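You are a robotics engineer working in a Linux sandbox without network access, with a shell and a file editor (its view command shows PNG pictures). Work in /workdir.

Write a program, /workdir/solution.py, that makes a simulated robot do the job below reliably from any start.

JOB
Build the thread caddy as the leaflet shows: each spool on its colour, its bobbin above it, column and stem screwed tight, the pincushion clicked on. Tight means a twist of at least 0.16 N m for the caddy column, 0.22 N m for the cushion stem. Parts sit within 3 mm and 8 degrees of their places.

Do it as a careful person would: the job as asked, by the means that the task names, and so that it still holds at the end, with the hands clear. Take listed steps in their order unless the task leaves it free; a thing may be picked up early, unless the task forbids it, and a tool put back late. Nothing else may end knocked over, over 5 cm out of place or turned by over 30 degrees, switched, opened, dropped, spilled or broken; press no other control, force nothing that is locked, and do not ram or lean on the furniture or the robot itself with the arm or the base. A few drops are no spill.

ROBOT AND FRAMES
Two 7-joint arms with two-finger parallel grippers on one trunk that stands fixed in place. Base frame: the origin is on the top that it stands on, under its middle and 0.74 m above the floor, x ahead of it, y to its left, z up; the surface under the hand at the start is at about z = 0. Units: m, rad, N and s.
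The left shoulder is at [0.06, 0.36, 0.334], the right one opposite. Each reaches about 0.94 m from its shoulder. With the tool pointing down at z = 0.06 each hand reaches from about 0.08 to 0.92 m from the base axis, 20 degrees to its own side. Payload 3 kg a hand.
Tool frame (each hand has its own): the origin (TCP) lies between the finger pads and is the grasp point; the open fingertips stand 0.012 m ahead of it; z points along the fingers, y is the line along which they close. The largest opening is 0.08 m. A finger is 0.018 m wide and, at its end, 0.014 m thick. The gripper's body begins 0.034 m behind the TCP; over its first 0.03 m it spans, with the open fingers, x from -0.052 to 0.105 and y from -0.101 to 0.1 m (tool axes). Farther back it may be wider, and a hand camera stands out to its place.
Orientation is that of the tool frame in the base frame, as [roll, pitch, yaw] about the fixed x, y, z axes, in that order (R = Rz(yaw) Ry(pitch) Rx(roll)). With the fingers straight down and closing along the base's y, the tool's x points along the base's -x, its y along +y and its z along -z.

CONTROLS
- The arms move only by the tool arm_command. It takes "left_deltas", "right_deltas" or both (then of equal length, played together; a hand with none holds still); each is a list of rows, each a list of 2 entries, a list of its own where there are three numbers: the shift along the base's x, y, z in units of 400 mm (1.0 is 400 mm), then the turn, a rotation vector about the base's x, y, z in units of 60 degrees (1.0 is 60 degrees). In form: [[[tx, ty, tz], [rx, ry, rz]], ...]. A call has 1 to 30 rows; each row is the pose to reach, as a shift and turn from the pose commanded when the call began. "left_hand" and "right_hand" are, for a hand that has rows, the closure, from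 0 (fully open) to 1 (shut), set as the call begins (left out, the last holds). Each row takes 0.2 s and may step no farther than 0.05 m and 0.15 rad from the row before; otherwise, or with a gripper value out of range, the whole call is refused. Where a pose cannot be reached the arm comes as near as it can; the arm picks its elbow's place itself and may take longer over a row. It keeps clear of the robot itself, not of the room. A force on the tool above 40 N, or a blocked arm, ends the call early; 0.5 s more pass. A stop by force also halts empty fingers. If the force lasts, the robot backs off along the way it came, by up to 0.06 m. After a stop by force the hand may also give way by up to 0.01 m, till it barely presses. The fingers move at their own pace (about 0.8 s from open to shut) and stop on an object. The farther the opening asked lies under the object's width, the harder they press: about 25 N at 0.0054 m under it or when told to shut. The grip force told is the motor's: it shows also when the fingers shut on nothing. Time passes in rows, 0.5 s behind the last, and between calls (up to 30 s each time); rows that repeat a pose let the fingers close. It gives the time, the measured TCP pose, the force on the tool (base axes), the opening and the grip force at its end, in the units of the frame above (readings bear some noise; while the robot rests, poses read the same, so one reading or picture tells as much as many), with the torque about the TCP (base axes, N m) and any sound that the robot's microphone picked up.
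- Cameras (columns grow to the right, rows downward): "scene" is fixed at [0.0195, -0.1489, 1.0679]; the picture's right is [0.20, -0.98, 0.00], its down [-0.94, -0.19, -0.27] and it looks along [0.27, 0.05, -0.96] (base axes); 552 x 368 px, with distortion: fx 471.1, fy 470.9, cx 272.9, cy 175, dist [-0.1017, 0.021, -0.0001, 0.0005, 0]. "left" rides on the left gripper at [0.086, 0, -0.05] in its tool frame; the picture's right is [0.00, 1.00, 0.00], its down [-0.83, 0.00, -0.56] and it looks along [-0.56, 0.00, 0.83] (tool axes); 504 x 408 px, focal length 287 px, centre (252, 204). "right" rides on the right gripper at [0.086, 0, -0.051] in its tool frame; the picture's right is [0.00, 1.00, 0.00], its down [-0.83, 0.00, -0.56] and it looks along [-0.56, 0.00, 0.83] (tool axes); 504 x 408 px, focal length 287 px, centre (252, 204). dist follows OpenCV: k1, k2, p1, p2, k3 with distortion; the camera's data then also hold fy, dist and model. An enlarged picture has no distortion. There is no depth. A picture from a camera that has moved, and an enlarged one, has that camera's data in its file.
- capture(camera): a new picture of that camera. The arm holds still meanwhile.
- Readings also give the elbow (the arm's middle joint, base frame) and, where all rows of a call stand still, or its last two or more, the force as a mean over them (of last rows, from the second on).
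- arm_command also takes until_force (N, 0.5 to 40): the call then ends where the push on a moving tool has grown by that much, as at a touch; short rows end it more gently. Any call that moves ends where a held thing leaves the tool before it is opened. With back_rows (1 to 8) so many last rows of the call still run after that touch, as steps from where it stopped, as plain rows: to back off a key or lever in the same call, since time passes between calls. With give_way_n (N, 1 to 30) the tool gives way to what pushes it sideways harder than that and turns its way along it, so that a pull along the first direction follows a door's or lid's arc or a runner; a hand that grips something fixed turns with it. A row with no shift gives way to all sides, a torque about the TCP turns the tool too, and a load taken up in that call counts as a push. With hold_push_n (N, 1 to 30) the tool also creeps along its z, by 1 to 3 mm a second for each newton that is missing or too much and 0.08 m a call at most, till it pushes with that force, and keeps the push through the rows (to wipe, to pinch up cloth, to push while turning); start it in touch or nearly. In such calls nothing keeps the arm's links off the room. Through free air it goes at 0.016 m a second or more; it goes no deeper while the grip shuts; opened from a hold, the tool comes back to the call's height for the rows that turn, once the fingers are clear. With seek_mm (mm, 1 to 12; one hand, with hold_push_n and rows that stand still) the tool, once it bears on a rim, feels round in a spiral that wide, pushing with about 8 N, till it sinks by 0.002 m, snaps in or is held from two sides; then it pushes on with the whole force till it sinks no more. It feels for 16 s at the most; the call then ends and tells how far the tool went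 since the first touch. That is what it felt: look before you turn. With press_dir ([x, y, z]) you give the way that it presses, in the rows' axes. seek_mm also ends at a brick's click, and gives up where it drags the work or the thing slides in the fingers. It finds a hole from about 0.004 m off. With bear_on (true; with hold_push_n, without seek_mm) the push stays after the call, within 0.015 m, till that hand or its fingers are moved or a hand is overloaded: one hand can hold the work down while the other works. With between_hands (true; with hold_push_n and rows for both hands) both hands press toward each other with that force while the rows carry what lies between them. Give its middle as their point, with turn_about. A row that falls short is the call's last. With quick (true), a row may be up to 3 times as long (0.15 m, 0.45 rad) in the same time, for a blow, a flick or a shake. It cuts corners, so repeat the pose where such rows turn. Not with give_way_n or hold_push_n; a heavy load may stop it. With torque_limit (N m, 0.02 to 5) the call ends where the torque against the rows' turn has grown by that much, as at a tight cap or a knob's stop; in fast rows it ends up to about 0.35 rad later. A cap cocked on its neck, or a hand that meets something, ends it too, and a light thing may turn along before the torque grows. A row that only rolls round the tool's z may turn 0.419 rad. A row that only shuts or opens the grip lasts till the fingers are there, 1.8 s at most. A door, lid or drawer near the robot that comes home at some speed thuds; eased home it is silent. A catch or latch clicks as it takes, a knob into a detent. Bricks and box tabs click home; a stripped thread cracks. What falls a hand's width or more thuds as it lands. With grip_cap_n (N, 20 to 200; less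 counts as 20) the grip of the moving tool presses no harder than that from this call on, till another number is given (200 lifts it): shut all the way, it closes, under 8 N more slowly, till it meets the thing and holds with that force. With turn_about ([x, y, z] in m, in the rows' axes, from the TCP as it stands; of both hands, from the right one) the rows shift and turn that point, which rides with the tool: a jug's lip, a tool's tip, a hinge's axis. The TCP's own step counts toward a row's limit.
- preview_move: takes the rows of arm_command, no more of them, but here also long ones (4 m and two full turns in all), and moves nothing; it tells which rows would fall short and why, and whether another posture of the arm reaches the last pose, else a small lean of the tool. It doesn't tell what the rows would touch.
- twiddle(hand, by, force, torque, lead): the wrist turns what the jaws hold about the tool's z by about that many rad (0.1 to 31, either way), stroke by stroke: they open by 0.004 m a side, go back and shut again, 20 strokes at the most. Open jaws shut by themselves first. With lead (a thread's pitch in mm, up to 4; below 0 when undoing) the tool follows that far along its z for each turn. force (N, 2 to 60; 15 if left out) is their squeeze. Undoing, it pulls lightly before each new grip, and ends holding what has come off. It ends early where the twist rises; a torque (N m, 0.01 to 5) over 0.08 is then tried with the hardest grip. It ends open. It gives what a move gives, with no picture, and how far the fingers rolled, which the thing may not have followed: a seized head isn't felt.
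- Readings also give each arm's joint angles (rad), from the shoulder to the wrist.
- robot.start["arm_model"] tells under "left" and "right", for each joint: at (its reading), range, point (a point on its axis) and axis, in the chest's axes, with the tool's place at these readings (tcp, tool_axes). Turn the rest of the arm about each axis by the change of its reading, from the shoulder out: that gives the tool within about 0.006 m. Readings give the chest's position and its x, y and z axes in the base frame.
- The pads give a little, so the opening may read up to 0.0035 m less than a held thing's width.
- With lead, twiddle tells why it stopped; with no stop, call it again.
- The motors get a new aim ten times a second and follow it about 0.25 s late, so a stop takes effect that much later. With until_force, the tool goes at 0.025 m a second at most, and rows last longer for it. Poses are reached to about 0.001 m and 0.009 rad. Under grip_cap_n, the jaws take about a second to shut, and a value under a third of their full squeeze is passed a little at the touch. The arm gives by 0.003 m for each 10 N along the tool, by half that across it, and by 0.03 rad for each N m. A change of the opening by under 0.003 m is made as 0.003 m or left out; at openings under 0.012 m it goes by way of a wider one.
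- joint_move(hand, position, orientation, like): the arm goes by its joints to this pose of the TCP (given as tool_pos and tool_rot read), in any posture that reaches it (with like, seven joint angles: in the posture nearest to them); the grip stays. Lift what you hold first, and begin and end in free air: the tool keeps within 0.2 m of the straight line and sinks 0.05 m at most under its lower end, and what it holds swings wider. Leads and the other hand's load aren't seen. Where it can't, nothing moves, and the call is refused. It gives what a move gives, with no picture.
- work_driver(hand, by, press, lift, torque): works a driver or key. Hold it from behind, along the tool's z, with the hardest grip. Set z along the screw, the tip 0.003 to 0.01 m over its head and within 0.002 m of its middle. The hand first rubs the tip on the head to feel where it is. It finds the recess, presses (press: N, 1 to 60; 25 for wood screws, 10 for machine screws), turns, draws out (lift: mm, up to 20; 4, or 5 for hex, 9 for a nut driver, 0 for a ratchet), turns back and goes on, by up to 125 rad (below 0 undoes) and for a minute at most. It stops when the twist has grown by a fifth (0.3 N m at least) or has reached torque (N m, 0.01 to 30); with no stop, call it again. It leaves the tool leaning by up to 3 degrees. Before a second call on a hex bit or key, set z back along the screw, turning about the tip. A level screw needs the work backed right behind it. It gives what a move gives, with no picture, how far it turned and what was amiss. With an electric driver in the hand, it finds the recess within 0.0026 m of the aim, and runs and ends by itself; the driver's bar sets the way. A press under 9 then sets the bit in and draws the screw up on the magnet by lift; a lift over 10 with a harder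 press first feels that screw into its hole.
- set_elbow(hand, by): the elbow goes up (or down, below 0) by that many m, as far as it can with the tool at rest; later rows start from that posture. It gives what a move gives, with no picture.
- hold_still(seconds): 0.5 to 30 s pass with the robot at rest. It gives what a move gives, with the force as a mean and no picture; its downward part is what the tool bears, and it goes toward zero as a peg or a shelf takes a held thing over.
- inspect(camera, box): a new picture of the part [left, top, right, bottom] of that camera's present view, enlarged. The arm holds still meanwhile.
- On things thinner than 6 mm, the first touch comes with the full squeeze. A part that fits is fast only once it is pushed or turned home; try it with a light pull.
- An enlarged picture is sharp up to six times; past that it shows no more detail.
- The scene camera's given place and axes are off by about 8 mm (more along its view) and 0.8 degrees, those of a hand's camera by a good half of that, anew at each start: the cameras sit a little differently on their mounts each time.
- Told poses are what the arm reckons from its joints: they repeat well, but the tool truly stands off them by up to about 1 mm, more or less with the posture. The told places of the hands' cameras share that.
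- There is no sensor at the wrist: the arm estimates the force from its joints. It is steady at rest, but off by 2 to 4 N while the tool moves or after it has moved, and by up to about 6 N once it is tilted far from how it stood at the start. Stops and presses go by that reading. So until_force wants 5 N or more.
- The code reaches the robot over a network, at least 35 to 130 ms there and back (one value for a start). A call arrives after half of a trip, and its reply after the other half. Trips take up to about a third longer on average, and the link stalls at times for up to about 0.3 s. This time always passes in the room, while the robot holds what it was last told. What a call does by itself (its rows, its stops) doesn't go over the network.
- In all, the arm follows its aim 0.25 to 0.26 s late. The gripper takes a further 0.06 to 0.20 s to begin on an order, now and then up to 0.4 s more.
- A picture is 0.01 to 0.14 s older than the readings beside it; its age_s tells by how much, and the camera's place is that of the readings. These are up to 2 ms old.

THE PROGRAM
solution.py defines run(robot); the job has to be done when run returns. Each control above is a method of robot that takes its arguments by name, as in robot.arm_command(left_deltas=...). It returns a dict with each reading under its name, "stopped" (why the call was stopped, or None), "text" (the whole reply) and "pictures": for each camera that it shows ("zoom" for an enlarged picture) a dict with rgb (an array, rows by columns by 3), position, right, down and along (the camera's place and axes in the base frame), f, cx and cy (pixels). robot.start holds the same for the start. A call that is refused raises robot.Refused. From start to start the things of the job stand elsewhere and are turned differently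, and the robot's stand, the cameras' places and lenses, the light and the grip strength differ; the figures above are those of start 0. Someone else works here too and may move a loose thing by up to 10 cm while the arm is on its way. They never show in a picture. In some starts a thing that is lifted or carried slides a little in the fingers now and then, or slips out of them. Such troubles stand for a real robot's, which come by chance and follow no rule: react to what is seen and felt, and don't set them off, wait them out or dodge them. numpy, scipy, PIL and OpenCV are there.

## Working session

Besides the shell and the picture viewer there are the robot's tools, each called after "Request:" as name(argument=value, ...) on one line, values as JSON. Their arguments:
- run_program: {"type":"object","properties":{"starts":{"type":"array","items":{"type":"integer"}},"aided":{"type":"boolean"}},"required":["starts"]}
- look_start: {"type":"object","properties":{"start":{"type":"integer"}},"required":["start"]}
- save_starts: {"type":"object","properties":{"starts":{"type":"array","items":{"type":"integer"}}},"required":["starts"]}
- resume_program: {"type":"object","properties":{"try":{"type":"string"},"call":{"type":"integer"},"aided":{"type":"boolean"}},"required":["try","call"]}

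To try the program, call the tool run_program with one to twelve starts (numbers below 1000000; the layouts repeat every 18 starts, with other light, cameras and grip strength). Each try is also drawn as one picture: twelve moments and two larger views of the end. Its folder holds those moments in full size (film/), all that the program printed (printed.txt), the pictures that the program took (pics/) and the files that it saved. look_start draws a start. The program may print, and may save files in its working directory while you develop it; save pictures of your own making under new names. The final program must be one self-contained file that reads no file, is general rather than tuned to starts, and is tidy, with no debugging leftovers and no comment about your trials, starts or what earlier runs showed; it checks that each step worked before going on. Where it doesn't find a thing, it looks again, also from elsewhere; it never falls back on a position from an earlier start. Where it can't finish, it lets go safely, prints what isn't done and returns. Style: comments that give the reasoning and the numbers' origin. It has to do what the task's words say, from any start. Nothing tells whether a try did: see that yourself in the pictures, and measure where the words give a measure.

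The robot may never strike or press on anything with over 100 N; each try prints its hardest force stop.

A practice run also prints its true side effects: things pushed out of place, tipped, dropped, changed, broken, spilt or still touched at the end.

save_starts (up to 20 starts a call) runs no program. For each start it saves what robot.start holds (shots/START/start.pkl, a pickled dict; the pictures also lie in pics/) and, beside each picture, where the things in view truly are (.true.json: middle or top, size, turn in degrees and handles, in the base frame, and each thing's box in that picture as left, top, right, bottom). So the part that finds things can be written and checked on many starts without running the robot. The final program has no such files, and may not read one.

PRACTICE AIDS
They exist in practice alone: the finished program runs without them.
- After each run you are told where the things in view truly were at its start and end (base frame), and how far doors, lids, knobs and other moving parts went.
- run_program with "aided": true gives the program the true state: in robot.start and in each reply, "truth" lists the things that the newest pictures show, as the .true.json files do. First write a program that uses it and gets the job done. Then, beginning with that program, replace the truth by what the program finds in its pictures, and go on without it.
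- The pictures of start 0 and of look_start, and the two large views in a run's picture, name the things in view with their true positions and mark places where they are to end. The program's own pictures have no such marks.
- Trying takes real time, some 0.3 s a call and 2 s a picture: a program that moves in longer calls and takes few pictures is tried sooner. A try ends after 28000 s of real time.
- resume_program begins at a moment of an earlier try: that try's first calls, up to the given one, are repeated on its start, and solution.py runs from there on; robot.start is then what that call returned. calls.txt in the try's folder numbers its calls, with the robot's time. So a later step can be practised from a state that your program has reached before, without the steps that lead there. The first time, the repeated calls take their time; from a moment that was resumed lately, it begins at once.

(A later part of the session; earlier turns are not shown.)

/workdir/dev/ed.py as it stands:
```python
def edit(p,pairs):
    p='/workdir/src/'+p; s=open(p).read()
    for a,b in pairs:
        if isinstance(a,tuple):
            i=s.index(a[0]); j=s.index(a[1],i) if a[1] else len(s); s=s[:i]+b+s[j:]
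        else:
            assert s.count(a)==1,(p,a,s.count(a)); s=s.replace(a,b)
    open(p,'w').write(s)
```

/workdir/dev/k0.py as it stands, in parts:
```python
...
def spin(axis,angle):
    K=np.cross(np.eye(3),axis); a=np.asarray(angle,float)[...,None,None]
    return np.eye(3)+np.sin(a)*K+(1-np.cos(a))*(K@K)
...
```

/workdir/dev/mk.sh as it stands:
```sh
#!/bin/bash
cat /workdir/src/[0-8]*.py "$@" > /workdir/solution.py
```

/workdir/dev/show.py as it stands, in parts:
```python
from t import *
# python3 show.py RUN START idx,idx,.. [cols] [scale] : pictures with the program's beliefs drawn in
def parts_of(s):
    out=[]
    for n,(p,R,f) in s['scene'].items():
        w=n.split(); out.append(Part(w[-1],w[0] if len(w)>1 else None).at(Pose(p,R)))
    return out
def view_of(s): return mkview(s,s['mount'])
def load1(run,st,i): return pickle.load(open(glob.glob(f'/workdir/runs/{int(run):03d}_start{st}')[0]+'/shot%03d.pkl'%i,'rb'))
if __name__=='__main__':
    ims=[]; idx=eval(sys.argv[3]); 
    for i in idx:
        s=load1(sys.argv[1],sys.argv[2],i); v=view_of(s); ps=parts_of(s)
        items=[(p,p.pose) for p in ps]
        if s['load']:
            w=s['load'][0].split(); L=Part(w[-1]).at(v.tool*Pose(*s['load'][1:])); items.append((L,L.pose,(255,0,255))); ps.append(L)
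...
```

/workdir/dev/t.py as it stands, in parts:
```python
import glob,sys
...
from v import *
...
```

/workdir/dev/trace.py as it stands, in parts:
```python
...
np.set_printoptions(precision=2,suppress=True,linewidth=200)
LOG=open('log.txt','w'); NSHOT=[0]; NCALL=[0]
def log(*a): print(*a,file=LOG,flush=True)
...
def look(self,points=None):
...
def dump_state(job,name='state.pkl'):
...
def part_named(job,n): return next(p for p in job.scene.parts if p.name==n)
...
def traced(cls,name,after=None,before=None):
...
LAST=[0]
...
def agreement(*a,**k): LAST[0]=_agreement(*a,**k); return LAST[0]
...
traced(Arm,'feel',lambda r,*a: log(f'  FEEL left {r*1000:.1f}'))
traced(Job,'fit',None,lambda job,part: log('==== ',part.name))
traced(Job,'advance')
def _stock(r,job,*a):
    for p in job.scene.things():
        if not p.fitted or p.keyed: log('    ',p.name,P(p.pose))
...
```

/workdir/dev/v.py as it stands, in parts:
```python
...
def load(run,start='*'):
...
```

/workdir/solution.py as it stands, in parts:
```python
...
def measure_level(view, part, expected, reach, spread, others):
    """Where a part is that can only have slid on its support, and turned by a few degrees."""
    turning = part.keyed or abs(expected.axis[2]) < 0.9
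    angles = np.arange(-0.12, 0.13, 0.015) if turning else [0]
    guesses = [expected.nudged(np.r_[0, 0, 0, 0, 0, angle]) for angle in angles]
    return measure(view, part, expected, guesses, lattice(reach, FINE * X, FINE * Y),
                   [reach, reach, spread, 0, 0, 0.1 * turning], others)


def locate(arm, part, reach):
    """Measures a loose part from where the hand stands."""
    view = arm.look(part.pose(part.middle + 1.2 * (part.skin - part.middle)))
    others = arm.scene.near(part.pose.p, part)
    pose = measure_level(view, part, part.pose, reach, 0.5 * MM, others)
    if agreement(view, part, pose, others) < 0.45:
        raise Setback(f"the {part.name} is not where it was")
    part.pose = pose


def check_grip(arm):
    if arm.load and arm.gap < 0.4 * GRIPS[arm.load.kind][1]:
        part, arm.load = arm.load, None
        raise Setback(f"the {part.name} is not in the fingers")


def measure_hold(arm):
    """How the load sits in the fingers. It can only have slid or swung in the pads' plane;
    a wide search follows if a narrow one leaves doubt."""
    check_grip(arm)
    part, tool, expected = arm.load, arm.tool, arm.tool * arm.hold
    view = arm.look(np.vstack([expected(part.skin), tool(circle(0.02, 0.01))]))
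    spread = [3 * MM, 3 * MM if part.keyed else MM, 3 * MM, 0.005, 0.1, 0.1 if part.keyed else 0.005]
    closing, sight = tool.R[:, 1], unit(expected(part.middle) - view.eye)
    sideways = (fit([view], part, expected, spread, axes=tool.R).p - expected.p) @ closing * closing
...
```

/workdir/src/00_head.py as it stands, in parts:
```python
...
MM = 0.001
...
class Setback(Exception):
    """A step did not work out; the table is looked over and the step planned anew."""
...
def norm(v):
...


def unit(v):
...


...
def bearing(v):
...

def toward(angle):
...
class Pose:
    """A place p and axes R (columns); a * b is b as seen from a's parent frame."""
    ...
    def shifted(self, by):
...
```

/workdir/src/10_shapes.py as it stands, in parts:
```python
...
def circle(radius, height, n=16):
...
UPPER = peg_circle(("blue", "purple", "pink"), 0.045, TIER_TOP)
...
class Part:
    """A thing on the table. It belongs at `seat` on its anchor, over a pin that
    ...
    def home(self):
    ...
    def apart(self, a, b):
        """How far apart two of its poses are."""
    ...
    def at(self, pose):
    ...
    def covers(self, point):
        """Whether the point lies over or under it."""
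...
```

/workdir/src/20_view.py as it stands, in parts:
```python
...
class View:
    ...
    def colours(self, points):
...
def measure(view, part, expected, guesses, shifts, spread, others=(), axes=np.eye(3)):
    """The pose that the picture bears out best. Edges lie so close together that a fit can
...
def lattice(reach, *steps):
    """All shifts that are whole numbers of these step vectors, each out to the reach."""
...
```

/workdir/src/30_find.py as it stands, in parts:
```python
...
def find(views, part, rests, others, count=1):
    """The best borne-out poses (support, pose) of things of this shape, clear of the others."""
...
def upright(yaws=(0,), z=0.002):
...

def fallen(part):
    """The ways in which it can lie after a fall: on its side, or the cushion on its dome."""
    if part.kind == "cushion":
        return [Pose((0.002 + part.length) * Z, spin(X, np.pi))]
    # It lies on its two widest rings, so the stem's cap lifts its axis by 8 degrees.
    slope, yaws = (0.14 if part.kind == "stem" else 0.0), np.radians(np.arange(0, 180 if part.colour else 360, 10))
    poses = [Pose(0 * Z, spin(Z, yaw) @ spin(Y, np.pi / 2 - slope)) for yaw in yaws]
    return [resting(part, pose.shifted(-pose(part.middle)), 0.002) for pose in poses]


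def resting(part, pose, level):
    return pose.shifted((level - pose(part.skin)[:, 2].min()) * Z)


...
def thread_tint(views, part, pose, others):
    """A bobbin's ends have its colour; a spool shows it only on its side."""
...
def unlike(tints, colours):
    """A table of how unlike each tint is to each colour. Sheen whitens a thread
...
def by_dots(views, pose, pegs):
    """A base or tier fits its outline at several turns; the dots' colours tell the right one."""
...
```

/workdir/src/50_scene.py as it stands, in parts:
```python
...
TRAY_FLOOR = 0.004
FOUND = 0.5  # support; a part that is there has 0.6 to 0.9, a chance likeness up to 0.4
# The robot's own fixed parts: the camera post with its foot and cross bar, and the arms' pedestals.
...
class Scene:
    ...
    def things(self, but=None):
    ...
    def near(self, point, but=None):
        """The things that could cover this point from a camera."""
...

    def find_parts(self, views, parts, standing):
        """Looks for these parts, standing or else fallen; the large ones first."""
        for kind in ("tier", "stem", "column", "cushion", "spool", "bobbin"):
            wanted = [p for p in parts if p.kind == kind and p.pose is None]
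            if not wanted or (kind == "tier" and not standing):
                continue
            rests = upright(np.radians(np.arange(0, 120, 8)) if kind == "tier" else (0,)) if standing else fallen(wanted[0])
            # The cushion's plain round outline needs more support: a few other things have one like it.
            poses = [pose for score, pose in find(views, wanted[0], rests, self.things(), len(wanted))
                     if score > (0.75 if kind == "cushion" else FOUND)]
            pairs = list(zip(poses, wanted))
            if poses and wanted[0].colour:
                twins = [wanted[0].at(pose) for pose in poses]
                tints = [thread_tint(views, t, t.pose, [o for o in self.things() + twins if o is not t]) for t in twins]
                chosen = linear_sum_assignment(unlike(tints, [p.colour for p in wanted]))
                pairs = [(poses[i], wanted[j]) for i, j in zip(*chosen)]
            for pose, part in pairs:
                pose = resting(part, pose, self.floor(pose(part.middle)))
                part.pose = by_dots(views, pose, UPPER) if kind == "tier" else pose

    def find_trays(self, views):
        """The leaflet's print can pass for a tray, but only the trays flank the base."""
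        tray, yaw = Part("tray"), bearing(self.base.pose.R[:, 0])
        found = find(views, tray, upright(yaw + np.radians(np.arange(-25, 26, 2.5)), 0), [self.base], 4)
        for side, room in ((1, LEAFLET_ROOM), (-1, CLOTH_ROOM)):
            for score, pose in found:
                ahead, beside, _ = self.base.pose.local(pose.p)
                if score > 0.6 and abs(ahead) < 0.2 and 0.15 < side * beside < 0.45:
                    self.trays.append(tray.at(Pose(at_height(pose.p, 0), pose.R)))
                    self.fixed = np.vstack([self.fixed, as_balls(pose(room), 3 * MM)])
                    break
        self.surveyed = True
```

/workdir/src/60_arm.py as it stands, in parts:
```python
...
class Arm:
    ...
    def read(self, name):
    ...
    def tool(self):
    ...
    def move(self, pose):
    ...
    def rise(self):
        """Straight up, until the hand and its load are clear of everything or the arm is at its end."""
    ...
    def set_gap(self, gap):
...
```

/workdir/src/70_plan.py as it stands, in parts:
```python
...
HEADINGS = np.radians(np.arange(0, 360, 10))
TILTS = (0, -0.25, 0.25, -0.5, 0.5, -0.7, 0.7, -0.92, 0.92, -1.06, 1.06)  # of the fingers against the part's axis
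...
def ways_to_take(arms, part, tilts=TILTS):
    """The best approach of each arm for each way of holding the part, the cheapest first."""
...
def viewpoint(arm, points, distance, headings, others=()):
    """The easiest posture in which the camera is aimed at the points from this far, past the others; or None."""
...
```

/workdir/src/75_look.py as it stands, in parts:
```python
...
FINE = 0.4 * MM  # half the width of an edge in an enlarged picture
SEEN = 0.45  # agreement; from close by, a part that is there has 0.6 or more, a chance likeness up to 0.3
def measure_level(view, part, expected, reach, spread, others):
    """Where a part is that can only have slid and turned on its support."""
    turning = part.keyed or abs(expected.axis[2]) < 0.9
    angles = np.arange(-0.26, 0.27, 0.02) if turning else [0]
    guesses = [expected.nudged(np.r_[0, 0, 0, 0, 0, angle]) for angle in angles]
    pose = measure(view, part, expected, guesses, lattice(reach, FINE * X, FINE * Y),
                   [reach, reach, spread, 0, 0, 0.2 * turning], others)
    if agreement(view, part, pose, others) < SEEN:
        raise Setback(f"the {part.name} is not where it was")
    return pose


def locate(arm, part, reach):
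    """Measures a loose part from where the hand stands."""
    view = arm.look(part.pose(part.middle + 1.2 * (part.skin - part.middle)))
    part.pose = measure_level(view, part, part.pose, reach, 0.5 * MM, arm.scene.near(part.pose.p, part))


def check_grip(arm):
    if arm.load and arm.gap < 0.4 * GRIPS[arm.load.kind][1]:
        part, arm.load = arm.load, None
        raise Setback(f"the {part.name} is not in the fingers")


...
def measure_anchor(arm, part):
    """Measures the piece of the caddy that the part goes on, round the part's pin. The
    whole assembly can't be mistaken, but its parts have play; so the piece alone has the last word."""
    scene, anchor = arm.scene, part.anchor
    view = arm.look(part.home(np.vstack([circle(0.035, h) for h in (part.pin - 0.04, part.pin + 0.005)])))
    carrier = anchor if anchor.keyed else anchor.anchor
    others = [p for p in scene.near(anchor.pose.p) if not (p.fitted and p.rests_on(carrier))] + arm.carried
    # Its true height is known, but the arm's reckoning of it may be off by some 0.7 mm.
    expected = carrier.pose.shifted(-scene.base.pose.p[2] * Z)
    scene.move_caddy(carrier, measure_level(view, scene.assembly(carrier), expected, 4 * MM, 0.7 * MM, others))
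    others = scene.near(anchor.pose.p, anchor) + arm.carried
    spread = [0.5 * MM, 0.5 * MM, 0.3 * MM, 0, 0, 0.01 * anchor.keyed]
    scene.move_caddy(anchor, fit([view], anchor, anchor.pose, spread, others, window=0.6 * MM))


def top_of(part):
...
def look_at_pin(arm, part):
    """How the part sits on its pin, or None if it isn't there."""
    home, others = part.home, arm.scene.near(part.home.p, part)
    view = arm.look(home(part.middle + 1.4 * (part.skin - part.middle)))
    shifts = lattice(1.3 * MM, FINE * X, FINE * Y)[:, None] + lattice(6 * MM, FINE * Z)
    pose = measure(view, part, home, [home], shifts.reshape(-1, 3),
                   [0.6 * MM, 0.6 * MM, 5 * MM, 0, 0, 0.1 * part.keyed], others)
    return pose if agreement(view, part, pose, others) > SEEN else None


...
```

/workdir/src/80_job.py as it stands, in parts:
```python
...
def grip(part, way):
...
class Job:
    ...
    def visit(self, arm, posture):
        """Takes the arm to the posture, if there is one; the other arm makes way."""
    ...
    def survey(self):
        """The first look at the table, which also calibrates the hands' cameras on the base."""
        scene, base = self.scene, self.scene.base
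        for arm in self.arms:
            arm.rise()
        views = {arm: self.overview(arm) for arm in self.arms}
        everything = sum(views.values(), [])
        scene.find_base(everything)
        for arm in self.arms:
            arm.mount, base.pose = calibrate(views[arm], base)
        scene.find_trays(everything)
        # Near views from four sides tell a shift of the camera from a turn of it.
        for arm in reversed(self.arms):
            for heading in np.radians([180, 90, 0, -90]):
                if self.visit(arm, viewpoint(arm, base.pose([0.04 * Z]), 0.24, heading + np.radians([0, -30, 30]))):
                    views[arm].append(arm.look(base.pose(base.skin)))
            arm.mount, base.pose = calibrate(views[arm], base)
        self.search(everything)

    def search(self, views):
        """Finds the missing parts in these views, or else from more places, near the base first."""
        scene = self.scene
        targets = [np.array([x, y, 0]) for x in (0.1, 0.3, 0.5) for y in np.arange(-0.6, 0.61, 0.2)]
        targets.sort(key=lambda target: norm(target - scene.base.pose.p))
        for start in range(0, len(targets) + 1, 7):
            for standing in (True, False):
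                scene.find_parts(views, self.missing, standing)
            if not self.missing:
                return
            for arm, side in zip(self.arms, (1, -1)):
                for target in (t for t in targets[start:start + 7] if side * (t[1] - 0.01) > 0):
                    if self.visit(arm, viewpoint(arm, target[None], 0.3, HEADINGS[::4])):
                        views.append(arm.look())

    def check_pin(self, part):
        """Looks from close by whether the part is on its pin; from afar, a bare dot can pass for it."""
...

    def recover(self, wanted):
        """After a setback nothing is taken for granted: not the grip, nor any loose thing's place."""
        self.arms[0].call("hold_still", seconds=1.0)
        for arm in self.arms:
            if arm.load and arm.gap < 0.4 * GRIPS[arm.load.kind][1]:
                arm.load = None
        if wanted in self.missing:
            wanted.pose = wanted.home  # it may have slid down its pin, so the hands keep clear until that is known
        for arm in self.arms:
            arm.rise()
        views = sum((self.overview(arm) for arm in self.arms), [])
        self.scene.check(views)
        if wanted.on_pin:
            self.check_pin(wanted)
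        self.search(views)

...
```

View /workdir/tmp/a.png

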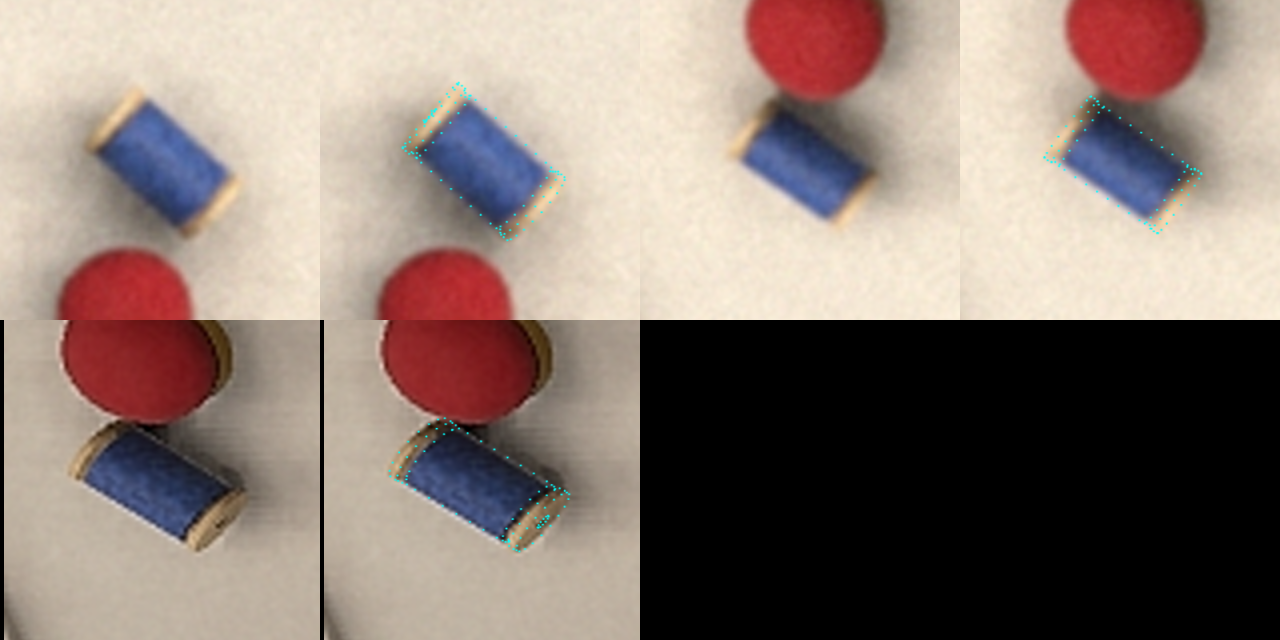

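```bash
cd /workdir/dev && python3 - <<'E'
from ed import edit
edit('30_find.py',[(("def fallen(part):","def resting("),'''def standing(part):
    return upright(np.radians(np.arange(0, 120, 8)) if part.keyed else (0,))


def fallen(part):
    """The ways in which it can lie on its side. It rests on its two widest
    rings, so the stem's cap lifts its axis by 8 degrees."""
    slope, yaws = (0.14 if part.kind == "stem" else 0.0), np.radians(np.arange(0, 180 if part.colour else 360, 10))
    poses = [Pose(0 * Z, spin(Z, yaw) @ spin(Y, np.pi / 2 - slope)) for yaw in yaws]
    return [resting(part, pose.shifted(-pose(part.middle)), 0.002) for pose in poses]


''')])
edit('50_scene.py',[(("    def find_parts(","    def find_trays("),'''    def find_parts(self, views):
        """Finds the parts as they are laid out, standing."""
        for kind in LARGE_FIRST:
            wanted = [p for p in self.parts if p.kind == kind]
            found = find(views, wanted[0], standing(wanted[0]), self.things(), len(wanted))
            # The cushion's plain round outline needs more support: a few other things have one like it.
            self.assign(views, wanted, [pose for score, pose in found if score > (0.75 if kind == "cushion" else FOUND)])

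    def hunches(self, views, wanted):
        """Poses, standing or fallen, in which these parts of one kind may be; the likeliest first."""
        part = wanted[0]
        attitudes = [standing(part)] if part.kind in ("tier", "cushion") else [standing(part), fallen(part)]
        found = [f for rests in attitudes for f in find(views, part, rests, self.things(), len(wanted) + 1)]
        return [resting(part, pose, self.floor(pose(part.middle)))
                for score, pose in sorted(found, key=lambda f: -f[0]) if score > 0.2]

    def assign(self, views, wanted, poses):
        """Tells which of these parts of one kind is in which pose, by their colours."""
        pairs = zip(poses, wanted)
        if poses and wanted[0].colour:
            twins = [wanted[0].at(pose) for pose in poses]
            tints = [thread_tint(views, t, t.pose, [o for o in self.things() + twins if o is not t]) for t in twins]
            chosen = linear_sum_assignment(unlike(tints, [p.colour for p in wanted]))
            pairs = [(poses[i], wanted[j]) for i, j in zip(*chosen)]
        for pose, part in pairs:
            pose = resting(part, pose, self.floor(min(pose(part.skin), key=lambda point: point[2])))
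            part.pose = by_dots(views, pose, UPPER) if part.keyed else pose

'''),
("FOUND = 0.5 ","LARGE_FIRST = (\"tier\", \"stem\", \"column\", \"cushion\", \"spool\", \"bobbin\")  # a large part's detail can pass for a small one\nFOUND = 0.5 "),
])
edit('75_look.py',[
('''    pose = measure(view, part, expected, guesses, lattice(reach, FINE * X, FINE * Y),
                   [reach, reach, spread, 0, 0, 0.2 * turning], others)
    if agreement(view, part, pose, others) < SEEN:
        raise Setback(f"the {part.name} is not where it was")
    return pose
''','''    return measure(view, part, expected, guesses, lattice(reach, FINE * X, FINE * Y),
                   [reach, reach, spread, 0, 0, 0.2 * turning], others)


def measure_again(view, part, expected, reach, spread, others):
    pose = measure_level(view, part, expected, reach, spread, others)
    if agreement(view, part, pose, others) < SEEN:
        raise Setback(f"the {part.name} is not where it was")
    return pose


def recognise(view, part, hunch, others):
    """The pose of a lost part near the hunch, or None. It may be propped on a tray's rim or a neighbour."""
    level = measure_level(view, part, hunch, 8 * MM, 2 * MM, others)
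    middle, floor = level(part.middle), hunch(part.skin)[:, 2].min()
    tilted = [Pose(middle, spin(toward(a), tilt) @ level.R) * Pose(-part.middle)
              for a in HEADINGS[::3] for tilt in (0.07, 0.14, 0.21, 0.3, 0.4)]
    propped = measure(view, part, level, [resting(part, pose, floor) for pose in tilted],
                      lattice(5 * MM, FINE * X, FINE * Y), [5 * MM] * 3 + [0.2] * 3, others)
    score, pose = max((agreement(view, part, level, others), level),
                      (agreement(view, part, propped, others) - 0.08, propped), key=lambda option: option[0])
    return pose if score > FOUND else None


def surroundings(part, pose):
    """Points that frame the part with 12 mm to spare."""
    return pose(part.skin + 0.012 * unit(part.skin - part.middle))
'''),
(("    view = arm.look(part.pose(part.middle + 1.2","def check_grip"),'''    view = arm.look(surroundings(part, part.pose))
    part.pose = measure_again(view, part, part.pose, reach, 0.5 * MM, arm.scene.near(part.pose.p, part))


'''),
("carrier, measure_level(view,","carrier, measure_again(view,"),
("arm.look(home(part.middle + 1.4 * (part.skin - part.middle)))","arm.look(surroundings(part, home))"),
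])
edit('80_job.py',[
("        self.search(everything)\n","        scene.find_parts(everything)\n        self.search(everything)\n"),
(("    def search(self, views):","    def recover(self, wanted):"),'''    def close_up(self, points, others):
        """Brings a camera close to the points, in clear view of them, and gives its arm; or None."""
        arms = sorted(self.arms, key=lambda arm: (arm.load is not None, norm(arm.tool.p - points[0])))
        for distance, arm in itertools.product((0.2, 0.24, 0.3, 0.38), arms):
            if self.visit(arm, viewpoint(arm, points, distance, HEADINGS[::3], others)):
                return arm
        return None

    def follow_hunches(self, views, kind, tried):
        """From afar a fallen part shows too few edges to be sure of, so each likely place is looked at closely."""
        scene, wanted = self.scene, [p for p in self.missing if p.kind == kind]
        for hunch in scene.hunches(views, wanted) if wanted else ():
            part, middle, others = wanted[0], hunch(wanted[0].middle), scene.near(hunch.p)
            if any(part.apart(hunch, pose) < 6 * MM for pose in tried) or any(o.covers(middle) for o in others):
                continue
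            tried.append(hunch)
            if arm := self.close_up(middle + circle(0.008, 0, 4), others):
                view = arm.look(surroundings(part, hunch))
                if pose := recognise(view, part, hunch, others + arm.carried):
                    scene.assign([view], wanted, [pose])
            if not (wanted := [p for p in wanted if p.pose is None]):
                break

    def search(self, views):
        """Finds the missing parts by these views, or else from more places, near the base first."""
        targets = [np.array([[x, y, 0]]) for x in (0.1, 0.3, 0.5) for y in np.arange(-0.6, 0.61, 0.2)]
        targets.sort(key=lambda target: norm(target[0] - self.scene.base.pose.p))
        tried = {kind: [] for kind in LARGE_FIRST}
        for batch in (targets[:7], targets[7:14], targets[14:], []):
            for kind in LARGE_FIRST:
                self.follow_hunches(views, kind, tried[kind])
            if not self.missing:
                return
            views = [arm.look() for arm, side in zip(self.arms, (1, -1)) for target in batch
                     if side * (target[0, 1] - 0.01) > 0 and self.visit(arm, viewpoint(arm, target, 0.3, HEADINGS[::4]))]

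'''),
('''        if wanted.on_pin:
            self.check_pin(wanted)
''','''        # From afar, a bare dot can pass for a part on its pin.
        if wanted.on_pin and (arm := self.close_up(top_of(wanted), self.scene.near(wanted.home.p, wanted))):
            wanted.pose = look_at_pin(arm, wanted)
'''),
])
s=open('trace.py').read()
s=s.replace("traced(Job,'advance')","""traced(Job,'advance')
traced(None,'recognise',lambda r,v,part,h,o: log('  RECOGNISE',part.kind,h(part.middle)*1000,f'lean {np.degrees(h.lean):.0f} ->',r and (r(part.middle)*1000,f'lean {np.degrees(r.lean):.0f} brg {np.degrees(bearing(r.axis)):.0f}','%.2f'%agreement(v,part,r,o)),f'last {LAST[0]:.2f} {recognise.dt:.1f}s'))
traced(None,'look_at_pin',lambda r,arm,part: r is None and log(f'  NOT ON PIN {LAST[0]:.2f}'))""")
s=s.replace("log('==== ',part.name)","(log('==== ',part.name),log(f'  wall {time.time()-T0:.0f} cpu {time.process_time():.0f}'))")
s=s.replace("LOG=open(","T0=time.time(); LOG=open(")
s+='''

class Proxy:
    def __init__(s,robot,start): s._r=robot; s.start=start
    def __getattr__(s,k): return getattr(s._r,k)
def resumed(robot,st,state):
    job=Job(Proxy(robot,pickle.load(open(f'/workdir/shots/{st}/start.pkl','rb'))))
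    job.arms[0].readings.update(robot.start); D=pickle.load(open(state,'rb')); sc=job.scene
    for a,m in zip(job.arms,D['mounts']): a.mount=m; a.aim=a.tool
    for p in (sc.base,*sc.parts):
        if p.name in D['parts']: x,R,p.fitted=D['parts'][p.name]; p.pose=Pose(x,R)
    sc.trays=[Part('tray').at(Pose(*x)) for x in D['trays']]; sc.fixed=D['fixed']; sc.surveyed=True
    return job
'''
open('trace.py','w').write(s)
E
cat > e12.py <<'E'


def run(robot):
    job=resumed(robot,22,'/workdir/runs/017_start22/state.pkl')
    for name,tilt in (('orange bobbin',1.0),('stem',.3),('red spool',.45),('teal spool',-.45),('column',.25)):
        part=part_named(job,name); log('==== ',name)
        try:
            way=ways_to_take(job.arms,part,(-.5,) if 'bobbin' in name else TILTS[:3])[0]; arm=way.arm
            grip(part,way); arm.move(arm.aim.shifted(.035*Z))
            arm.move(arm.aim*Pose(0*Z,spin(Y,-tilt))); arm.set_gap(.06); arm.load=None; arm.rise()
        except Setback as e: print(name,e)
    log('==== ','recover'); print('calls',NCALL[0])
    dump_state(job,'dropped.pkl')
    job.recover(part_named(job,'column')); dump_state(job)
E
grep -B3 "PLAN column" ../runs/017_start22/log.txt | head -3; grep -n "^  c[0-9]* " ../runs/017_start22/log.txt | awk -F: -v n=$(grep -n MOUNTS ../runs/017_start22/log.txt | cut -d: -f1) '$1<n' | tail -1 | cut -c1-80; sed -n 50,60p ../runs/017_start22/calls.txt; cd ..; dev/mk.sh dev/trace.py dev/e12.py && (cd tmp && python3 -c "
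import sys; sys.path.insert(0,'..'); import solution")
```

```text
     blue bobbin [239.2 -41.1 4.0 | ax 0.0 0.0 | yaw -1.9]
     cushion [370.2 527.3 4.0 | ax 0.0 0.0 | yaw -0.6]
  MISSING []
52:  c51 t85 l joint  -> [266.8 226.6 194.2] gap 79.9 F[-1.2  0.8  0.7] g0  
50 83.6 s inspect
51 84.8 s joint_move
52 84.9 s inspect
53 101.4 s arm_command
54 103.4 s joint_move
55 105.4 s joint_move
56 105.5 s inspect
57 105.6 s preview_move
58 107.0 s arm_command
59 107.0 s inspect
60 107.9 s arm_command
```

Request:
resume_program(try="017_start22", call=52, aided=true)

```text
start 22: the program crashed; ended at 205 s after 91 calls; force stops 1, the hardest at 51 N; side effects: none; picture: runs/021_start22/film.png
truly, at the start (base frame, m): caddy tier middle [0.385, -0.035, 0.043], turned -84.0 degrees; silk spool middle [0.282, 0.074, 0.029], turned -84.0 degrees; silk bobbin middle [0.194, 0.485, 0.01], turned -88.0 degrees; silk spool middle [0.37, 0.441, 0.029], turned -88.0 degrees; silk bobbin middle [0.281, 0.024, 0.01], turned 1.0 degrees; silk spool middle [0.291, 0.592, 0.029], turned -88.0 degrees; silk spool middle [0.296, 0.436, 0.029], turned -88.0 degrees; silk bobbin middle [0.24, 0.007, 0.01], turned 5.0 degrees; silk spool middle [0.341, 0.083, 0.029], turned -84.0 degrees; silk bobbin middle [0.191, 0.592, 0.01], turned -88.0 degrees; silk spool middle [0.293, 0.514, 0.029], turned -88.0 degrees; silk spool middle [0.24, 0.562, 0.029], turned -88.0 degrees; silk bobbin middle [0.242, 0.413, 0.01], turned 52.0 degrees; silk spool middle [0.243, 0.467, 0.029], turned -88.0 degrees; silk bobbin middle [0.187, 0.538, 0.01], turned -88.0 degrees; caddy column middle [0.369, 0.596, 0.065], turned -88.0 degrees
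truly, at the end (base frame, m): caddy tier middle [0.33, -0.043, 0.043], turned -81.0 degrees; silk spool middle [0.306, 0.071, 0.029], turned -77.0 degrees; silk bobbin middle [0.194, 0.485, 0.01], turned -88.0 degrees; silk spool middle [0.37, 0.441, 0.029], turned -88.0 degrees; silk bobbin middle [0.281, 0.024, 0.01], turned 1.0 degrees; silk spool middle [0.291, 0.592, 0.029], turned -88.0 degrees; silk spool middle [0.296, 0.436, 0.029], turned -88.0 degrees; silk bobbin middle [0.24, 0.007, 0.01], turned 5.0 degrees; silk spool middle [0.341, 0.083, 0.029], turned -84.0 degrees; silk bobbin middle [0.191, 0.592, 0.01], turned -88.0 degrees; silk spool middle [0.293, 0.514, 0.029], turned -88.0 degrees; silk bobbin middle [0.239, -0.041, 0.01], turned -84.0 degrees; silk spool middle [0.24, 0.562, 0.029], turned -88.0 degrees; silk bobbin middle [0.242, 0.413, 0.01], turned 52.0 degrees; silk spool middle [0.243, 0.467, 0.029], turned -88.0 degrees; silk bobbin middle [0.187, 0.538, 0.01], turned -88.0 degrees
orange bobbin the left arm was stopped: stopped in row 6 (left hand): the force on the tool passed its limit at 51 N (the readings are from after the stop); the commanded pose is now the measured one
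teal spool the fingers met something beside the teal spool
calls 65
Traceback (most recent call last):
  File "solution.py", line 2039, in run
    job.recover(part_named(job,'column')); dump_state(job)
    ~~~~~~~~~~~^^^^^^^^^^^^^^^^^^^^^^^^^^
  File "solution.py", line 1976, in g
    try: r=f(*a,**k)
           ~^^^^^^^^
  File "solution.py", line 1861, in recover
    self.scene.check(views)
    ~~~~~~~~~~~~~~~~^^^^^^^
  File "solution.py", line 897, in check
    if not (part.fitted or part.on_pin):
                           ^^^^^^^^^^^
  File "solution.py", line 292, in on_pin
    return self.pose is not None and self.apart(self.pose, self.home) < 7 * MM
                                                           ^^^^^^^^^
  File "solution.py", line 288, in home
    return self.anchor.pose * Pose(self.seat)
           ~~~~~~~~~~~~~~~~~^~~~~~~~~~~~~~~~~
TypeError: unsupported operand type(s) for *: 'NoneType' and 'Pose'
```

```bash
cd /workdir/dev && python3 - <<'E'
from ed import edit
edit('10_shapes.py',[("return self.pose is not None and self.apart(","return self.pose is not None and self.anchor.fitted and self.apart(")])
E
ls ../runs/021_start22 | tail -4; wc -l ../runs/021_start22/calls.txt; head -2 ../runs/021_start22/calls.txt; grep -n hold_still ../runs/021_start22/calls.txt; grep -E "====|SETB|LOCATE|FEEL" ../runs/021_start22/log.txt | cut -c1-120; python3 show.py 21 22 10,11,15,17 2 1.3 raw
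```

```text
shot014.pkl
shot015.pkl
shot016.pkl
solution.py
143 ../runs/021_start22/calls.txt
1 1.0 s arm_command
2 3.4 s joint_move
118:118 169.4 s hold_still
====  orange bobbin
  LOCATE 0.94 orange bobbin [281.4 23.5 3.8 | ax 0.0 0.0 | yaw 2.4]
====  stem
  LOCATE 0.85 stem [406.1 87.6 3.7 | ax 0.0 0.0 | yaw 0.7]
  LOCATE 0.74 stem [406.1 87.4 4.1 | ax 0.0 0.0 | yaw 0.7]
  FEEL left -0.4
====  red spool
  LOCATE 0.77 red spool [281.9 74.4 3.9 | ax 0.0 0.0 | yaw 0.2]
  LOCATE 0.84 red spool [282.0 74.3 4.3 | ax 0.0 0.0 | yaw 0.2]
  FEEL left -0.5
====  teal spool
  LOCATE 0.77 teal spool [341.2 82.8 3.8 | ax 0.0 0.0 | yaw 1.3]
  LOCATE 0.80 teal spool [341.3 82.6 4.1 | ax 0.0 0.0 | yaw 1.3]
  FEEL left 17.2
====  column
  LOCATE 0.78 column [368.4 596.4 4.0 | ax 0.0 0.0 | yaw -1.4]
  LOCATE 0.74 column [368.5 596.4 4.1 | ax 0.0 0.0 | yaw -1.4]
  FEEL left 0.4
====  recoverTraceback (most recent call last):
  File "/workdir/dev/show.py", line 13, in <module>
    s=load1(sys.argv[1],sys.argv[2],i); v=view_of(s); ps=parts_of(s)
  File "/workdir/dev/show.py", line 9, in load1
    def load1(run,st,i): return pickle.load(open(glob.glob(f'/workdir/runs/{int(run):03d}_start{st}')[0]+'/shot%03d.pkl'%i,'rb'))
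                                            ~~~~^^^^^^^^^^^^^^^^^^^^^^^^^^^^^^^^^^^^^^^^^^^^^^^^^^^^^^^^^^^^^^^^^^^^^^^^^^^^^^^^
FileNotFoundError: [Errno 2] No such file or directory: '/workdir/runs/021_start22/shot017.pkl'
```

View /workdir/tmp/a.png

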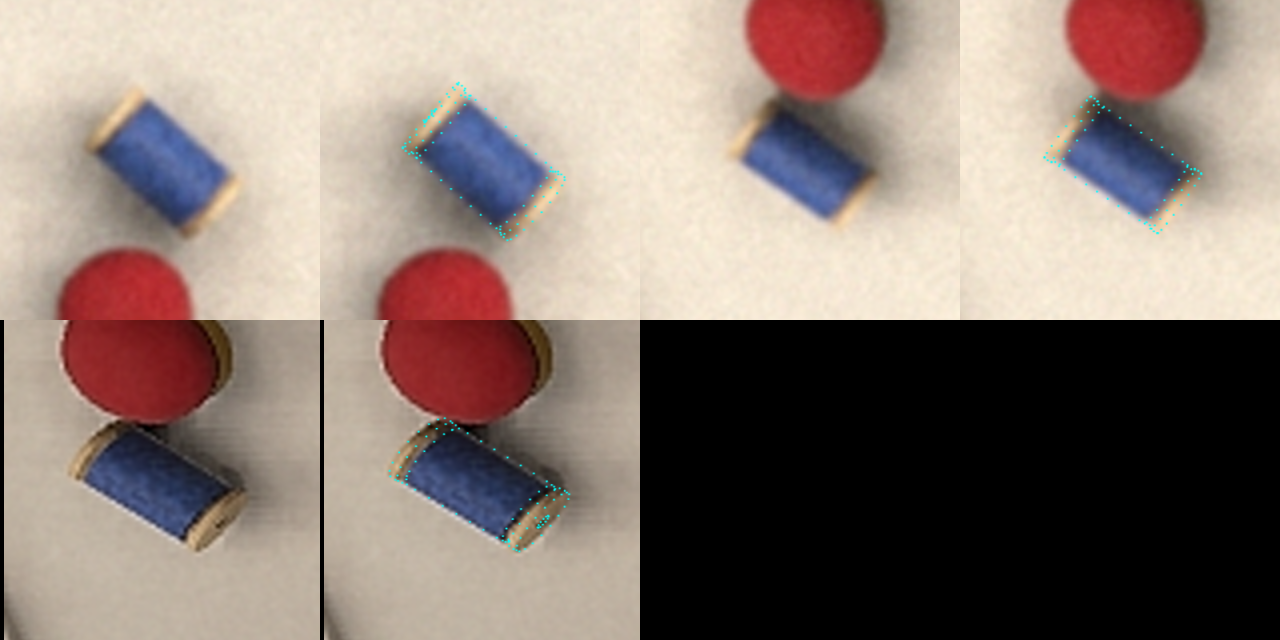

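```bash
cd /workdir/dev && sed -n 1,14p ../runs/021_start22/log.txt | cut -c1-200; python3 show.py 21 22 0,9,10,12 2 1.2
```

```text
====  orange bobbin
  c1 t87 l arm_c {'left_hand': 0.61875} -> [266.9 226.8 194.3] gap 30.2 F[-1.2  0.7  0.9] g0  
  c2 t88 l joint  -> [281.4  23.7 172.1] gap 30.2 F[-1.3  0.6  0.2] g0  
  shot 0 f 1411
  LOCATE 0.94 orange bobbin [281.4 23.5 3.8 | ax 0.0 0.0 | yaw 2.4]
  c5 t90 l arm_c  -> [281.9  24.2  57.7] gap 30.2 F[-1.   0.4  1.8] g0  stopped in row 6 (left hand): the force on the tool passed its limit at 51 N (the readings are from after the stop); the command
====  stem
  c6 t92 l arm_c  -> [281.9  24.2 157.8] gap 30.2 F[-1.3  0.3 -1.1] g0  
  c7 t95 l joint  -> [587.7 362.7 483.5] gap 30.2 F[-0.5 -0.2 -0.1] g0 dq 0.31 
  c8 t96 l joint  -> [487.2 625.3 630.3] gap 30.2 F[-0.5  0.2  0.1] g0  
  c9 t98 l joint  -> [246.2 789.8 712.1] gap 30.2 F[ 0.5 -1.5  0.6] g0  
  c10 t99 r arm_c {'right_hand': 0.275} -> [ 246.1 -791.   712.7] gap 58.0 F[ 0.8  1.4 -1.6] g0  
  c11 t102 r joint  -> [ 635.2 -373.5  545.1] gap 58.0 F[-0.6 -0.6 -0.5] g0  
  c12 t104 r joint  -> [405.7  88.3 221.9] gap 58.0 F[-0.8 -1.7 -0.2] g0  
```

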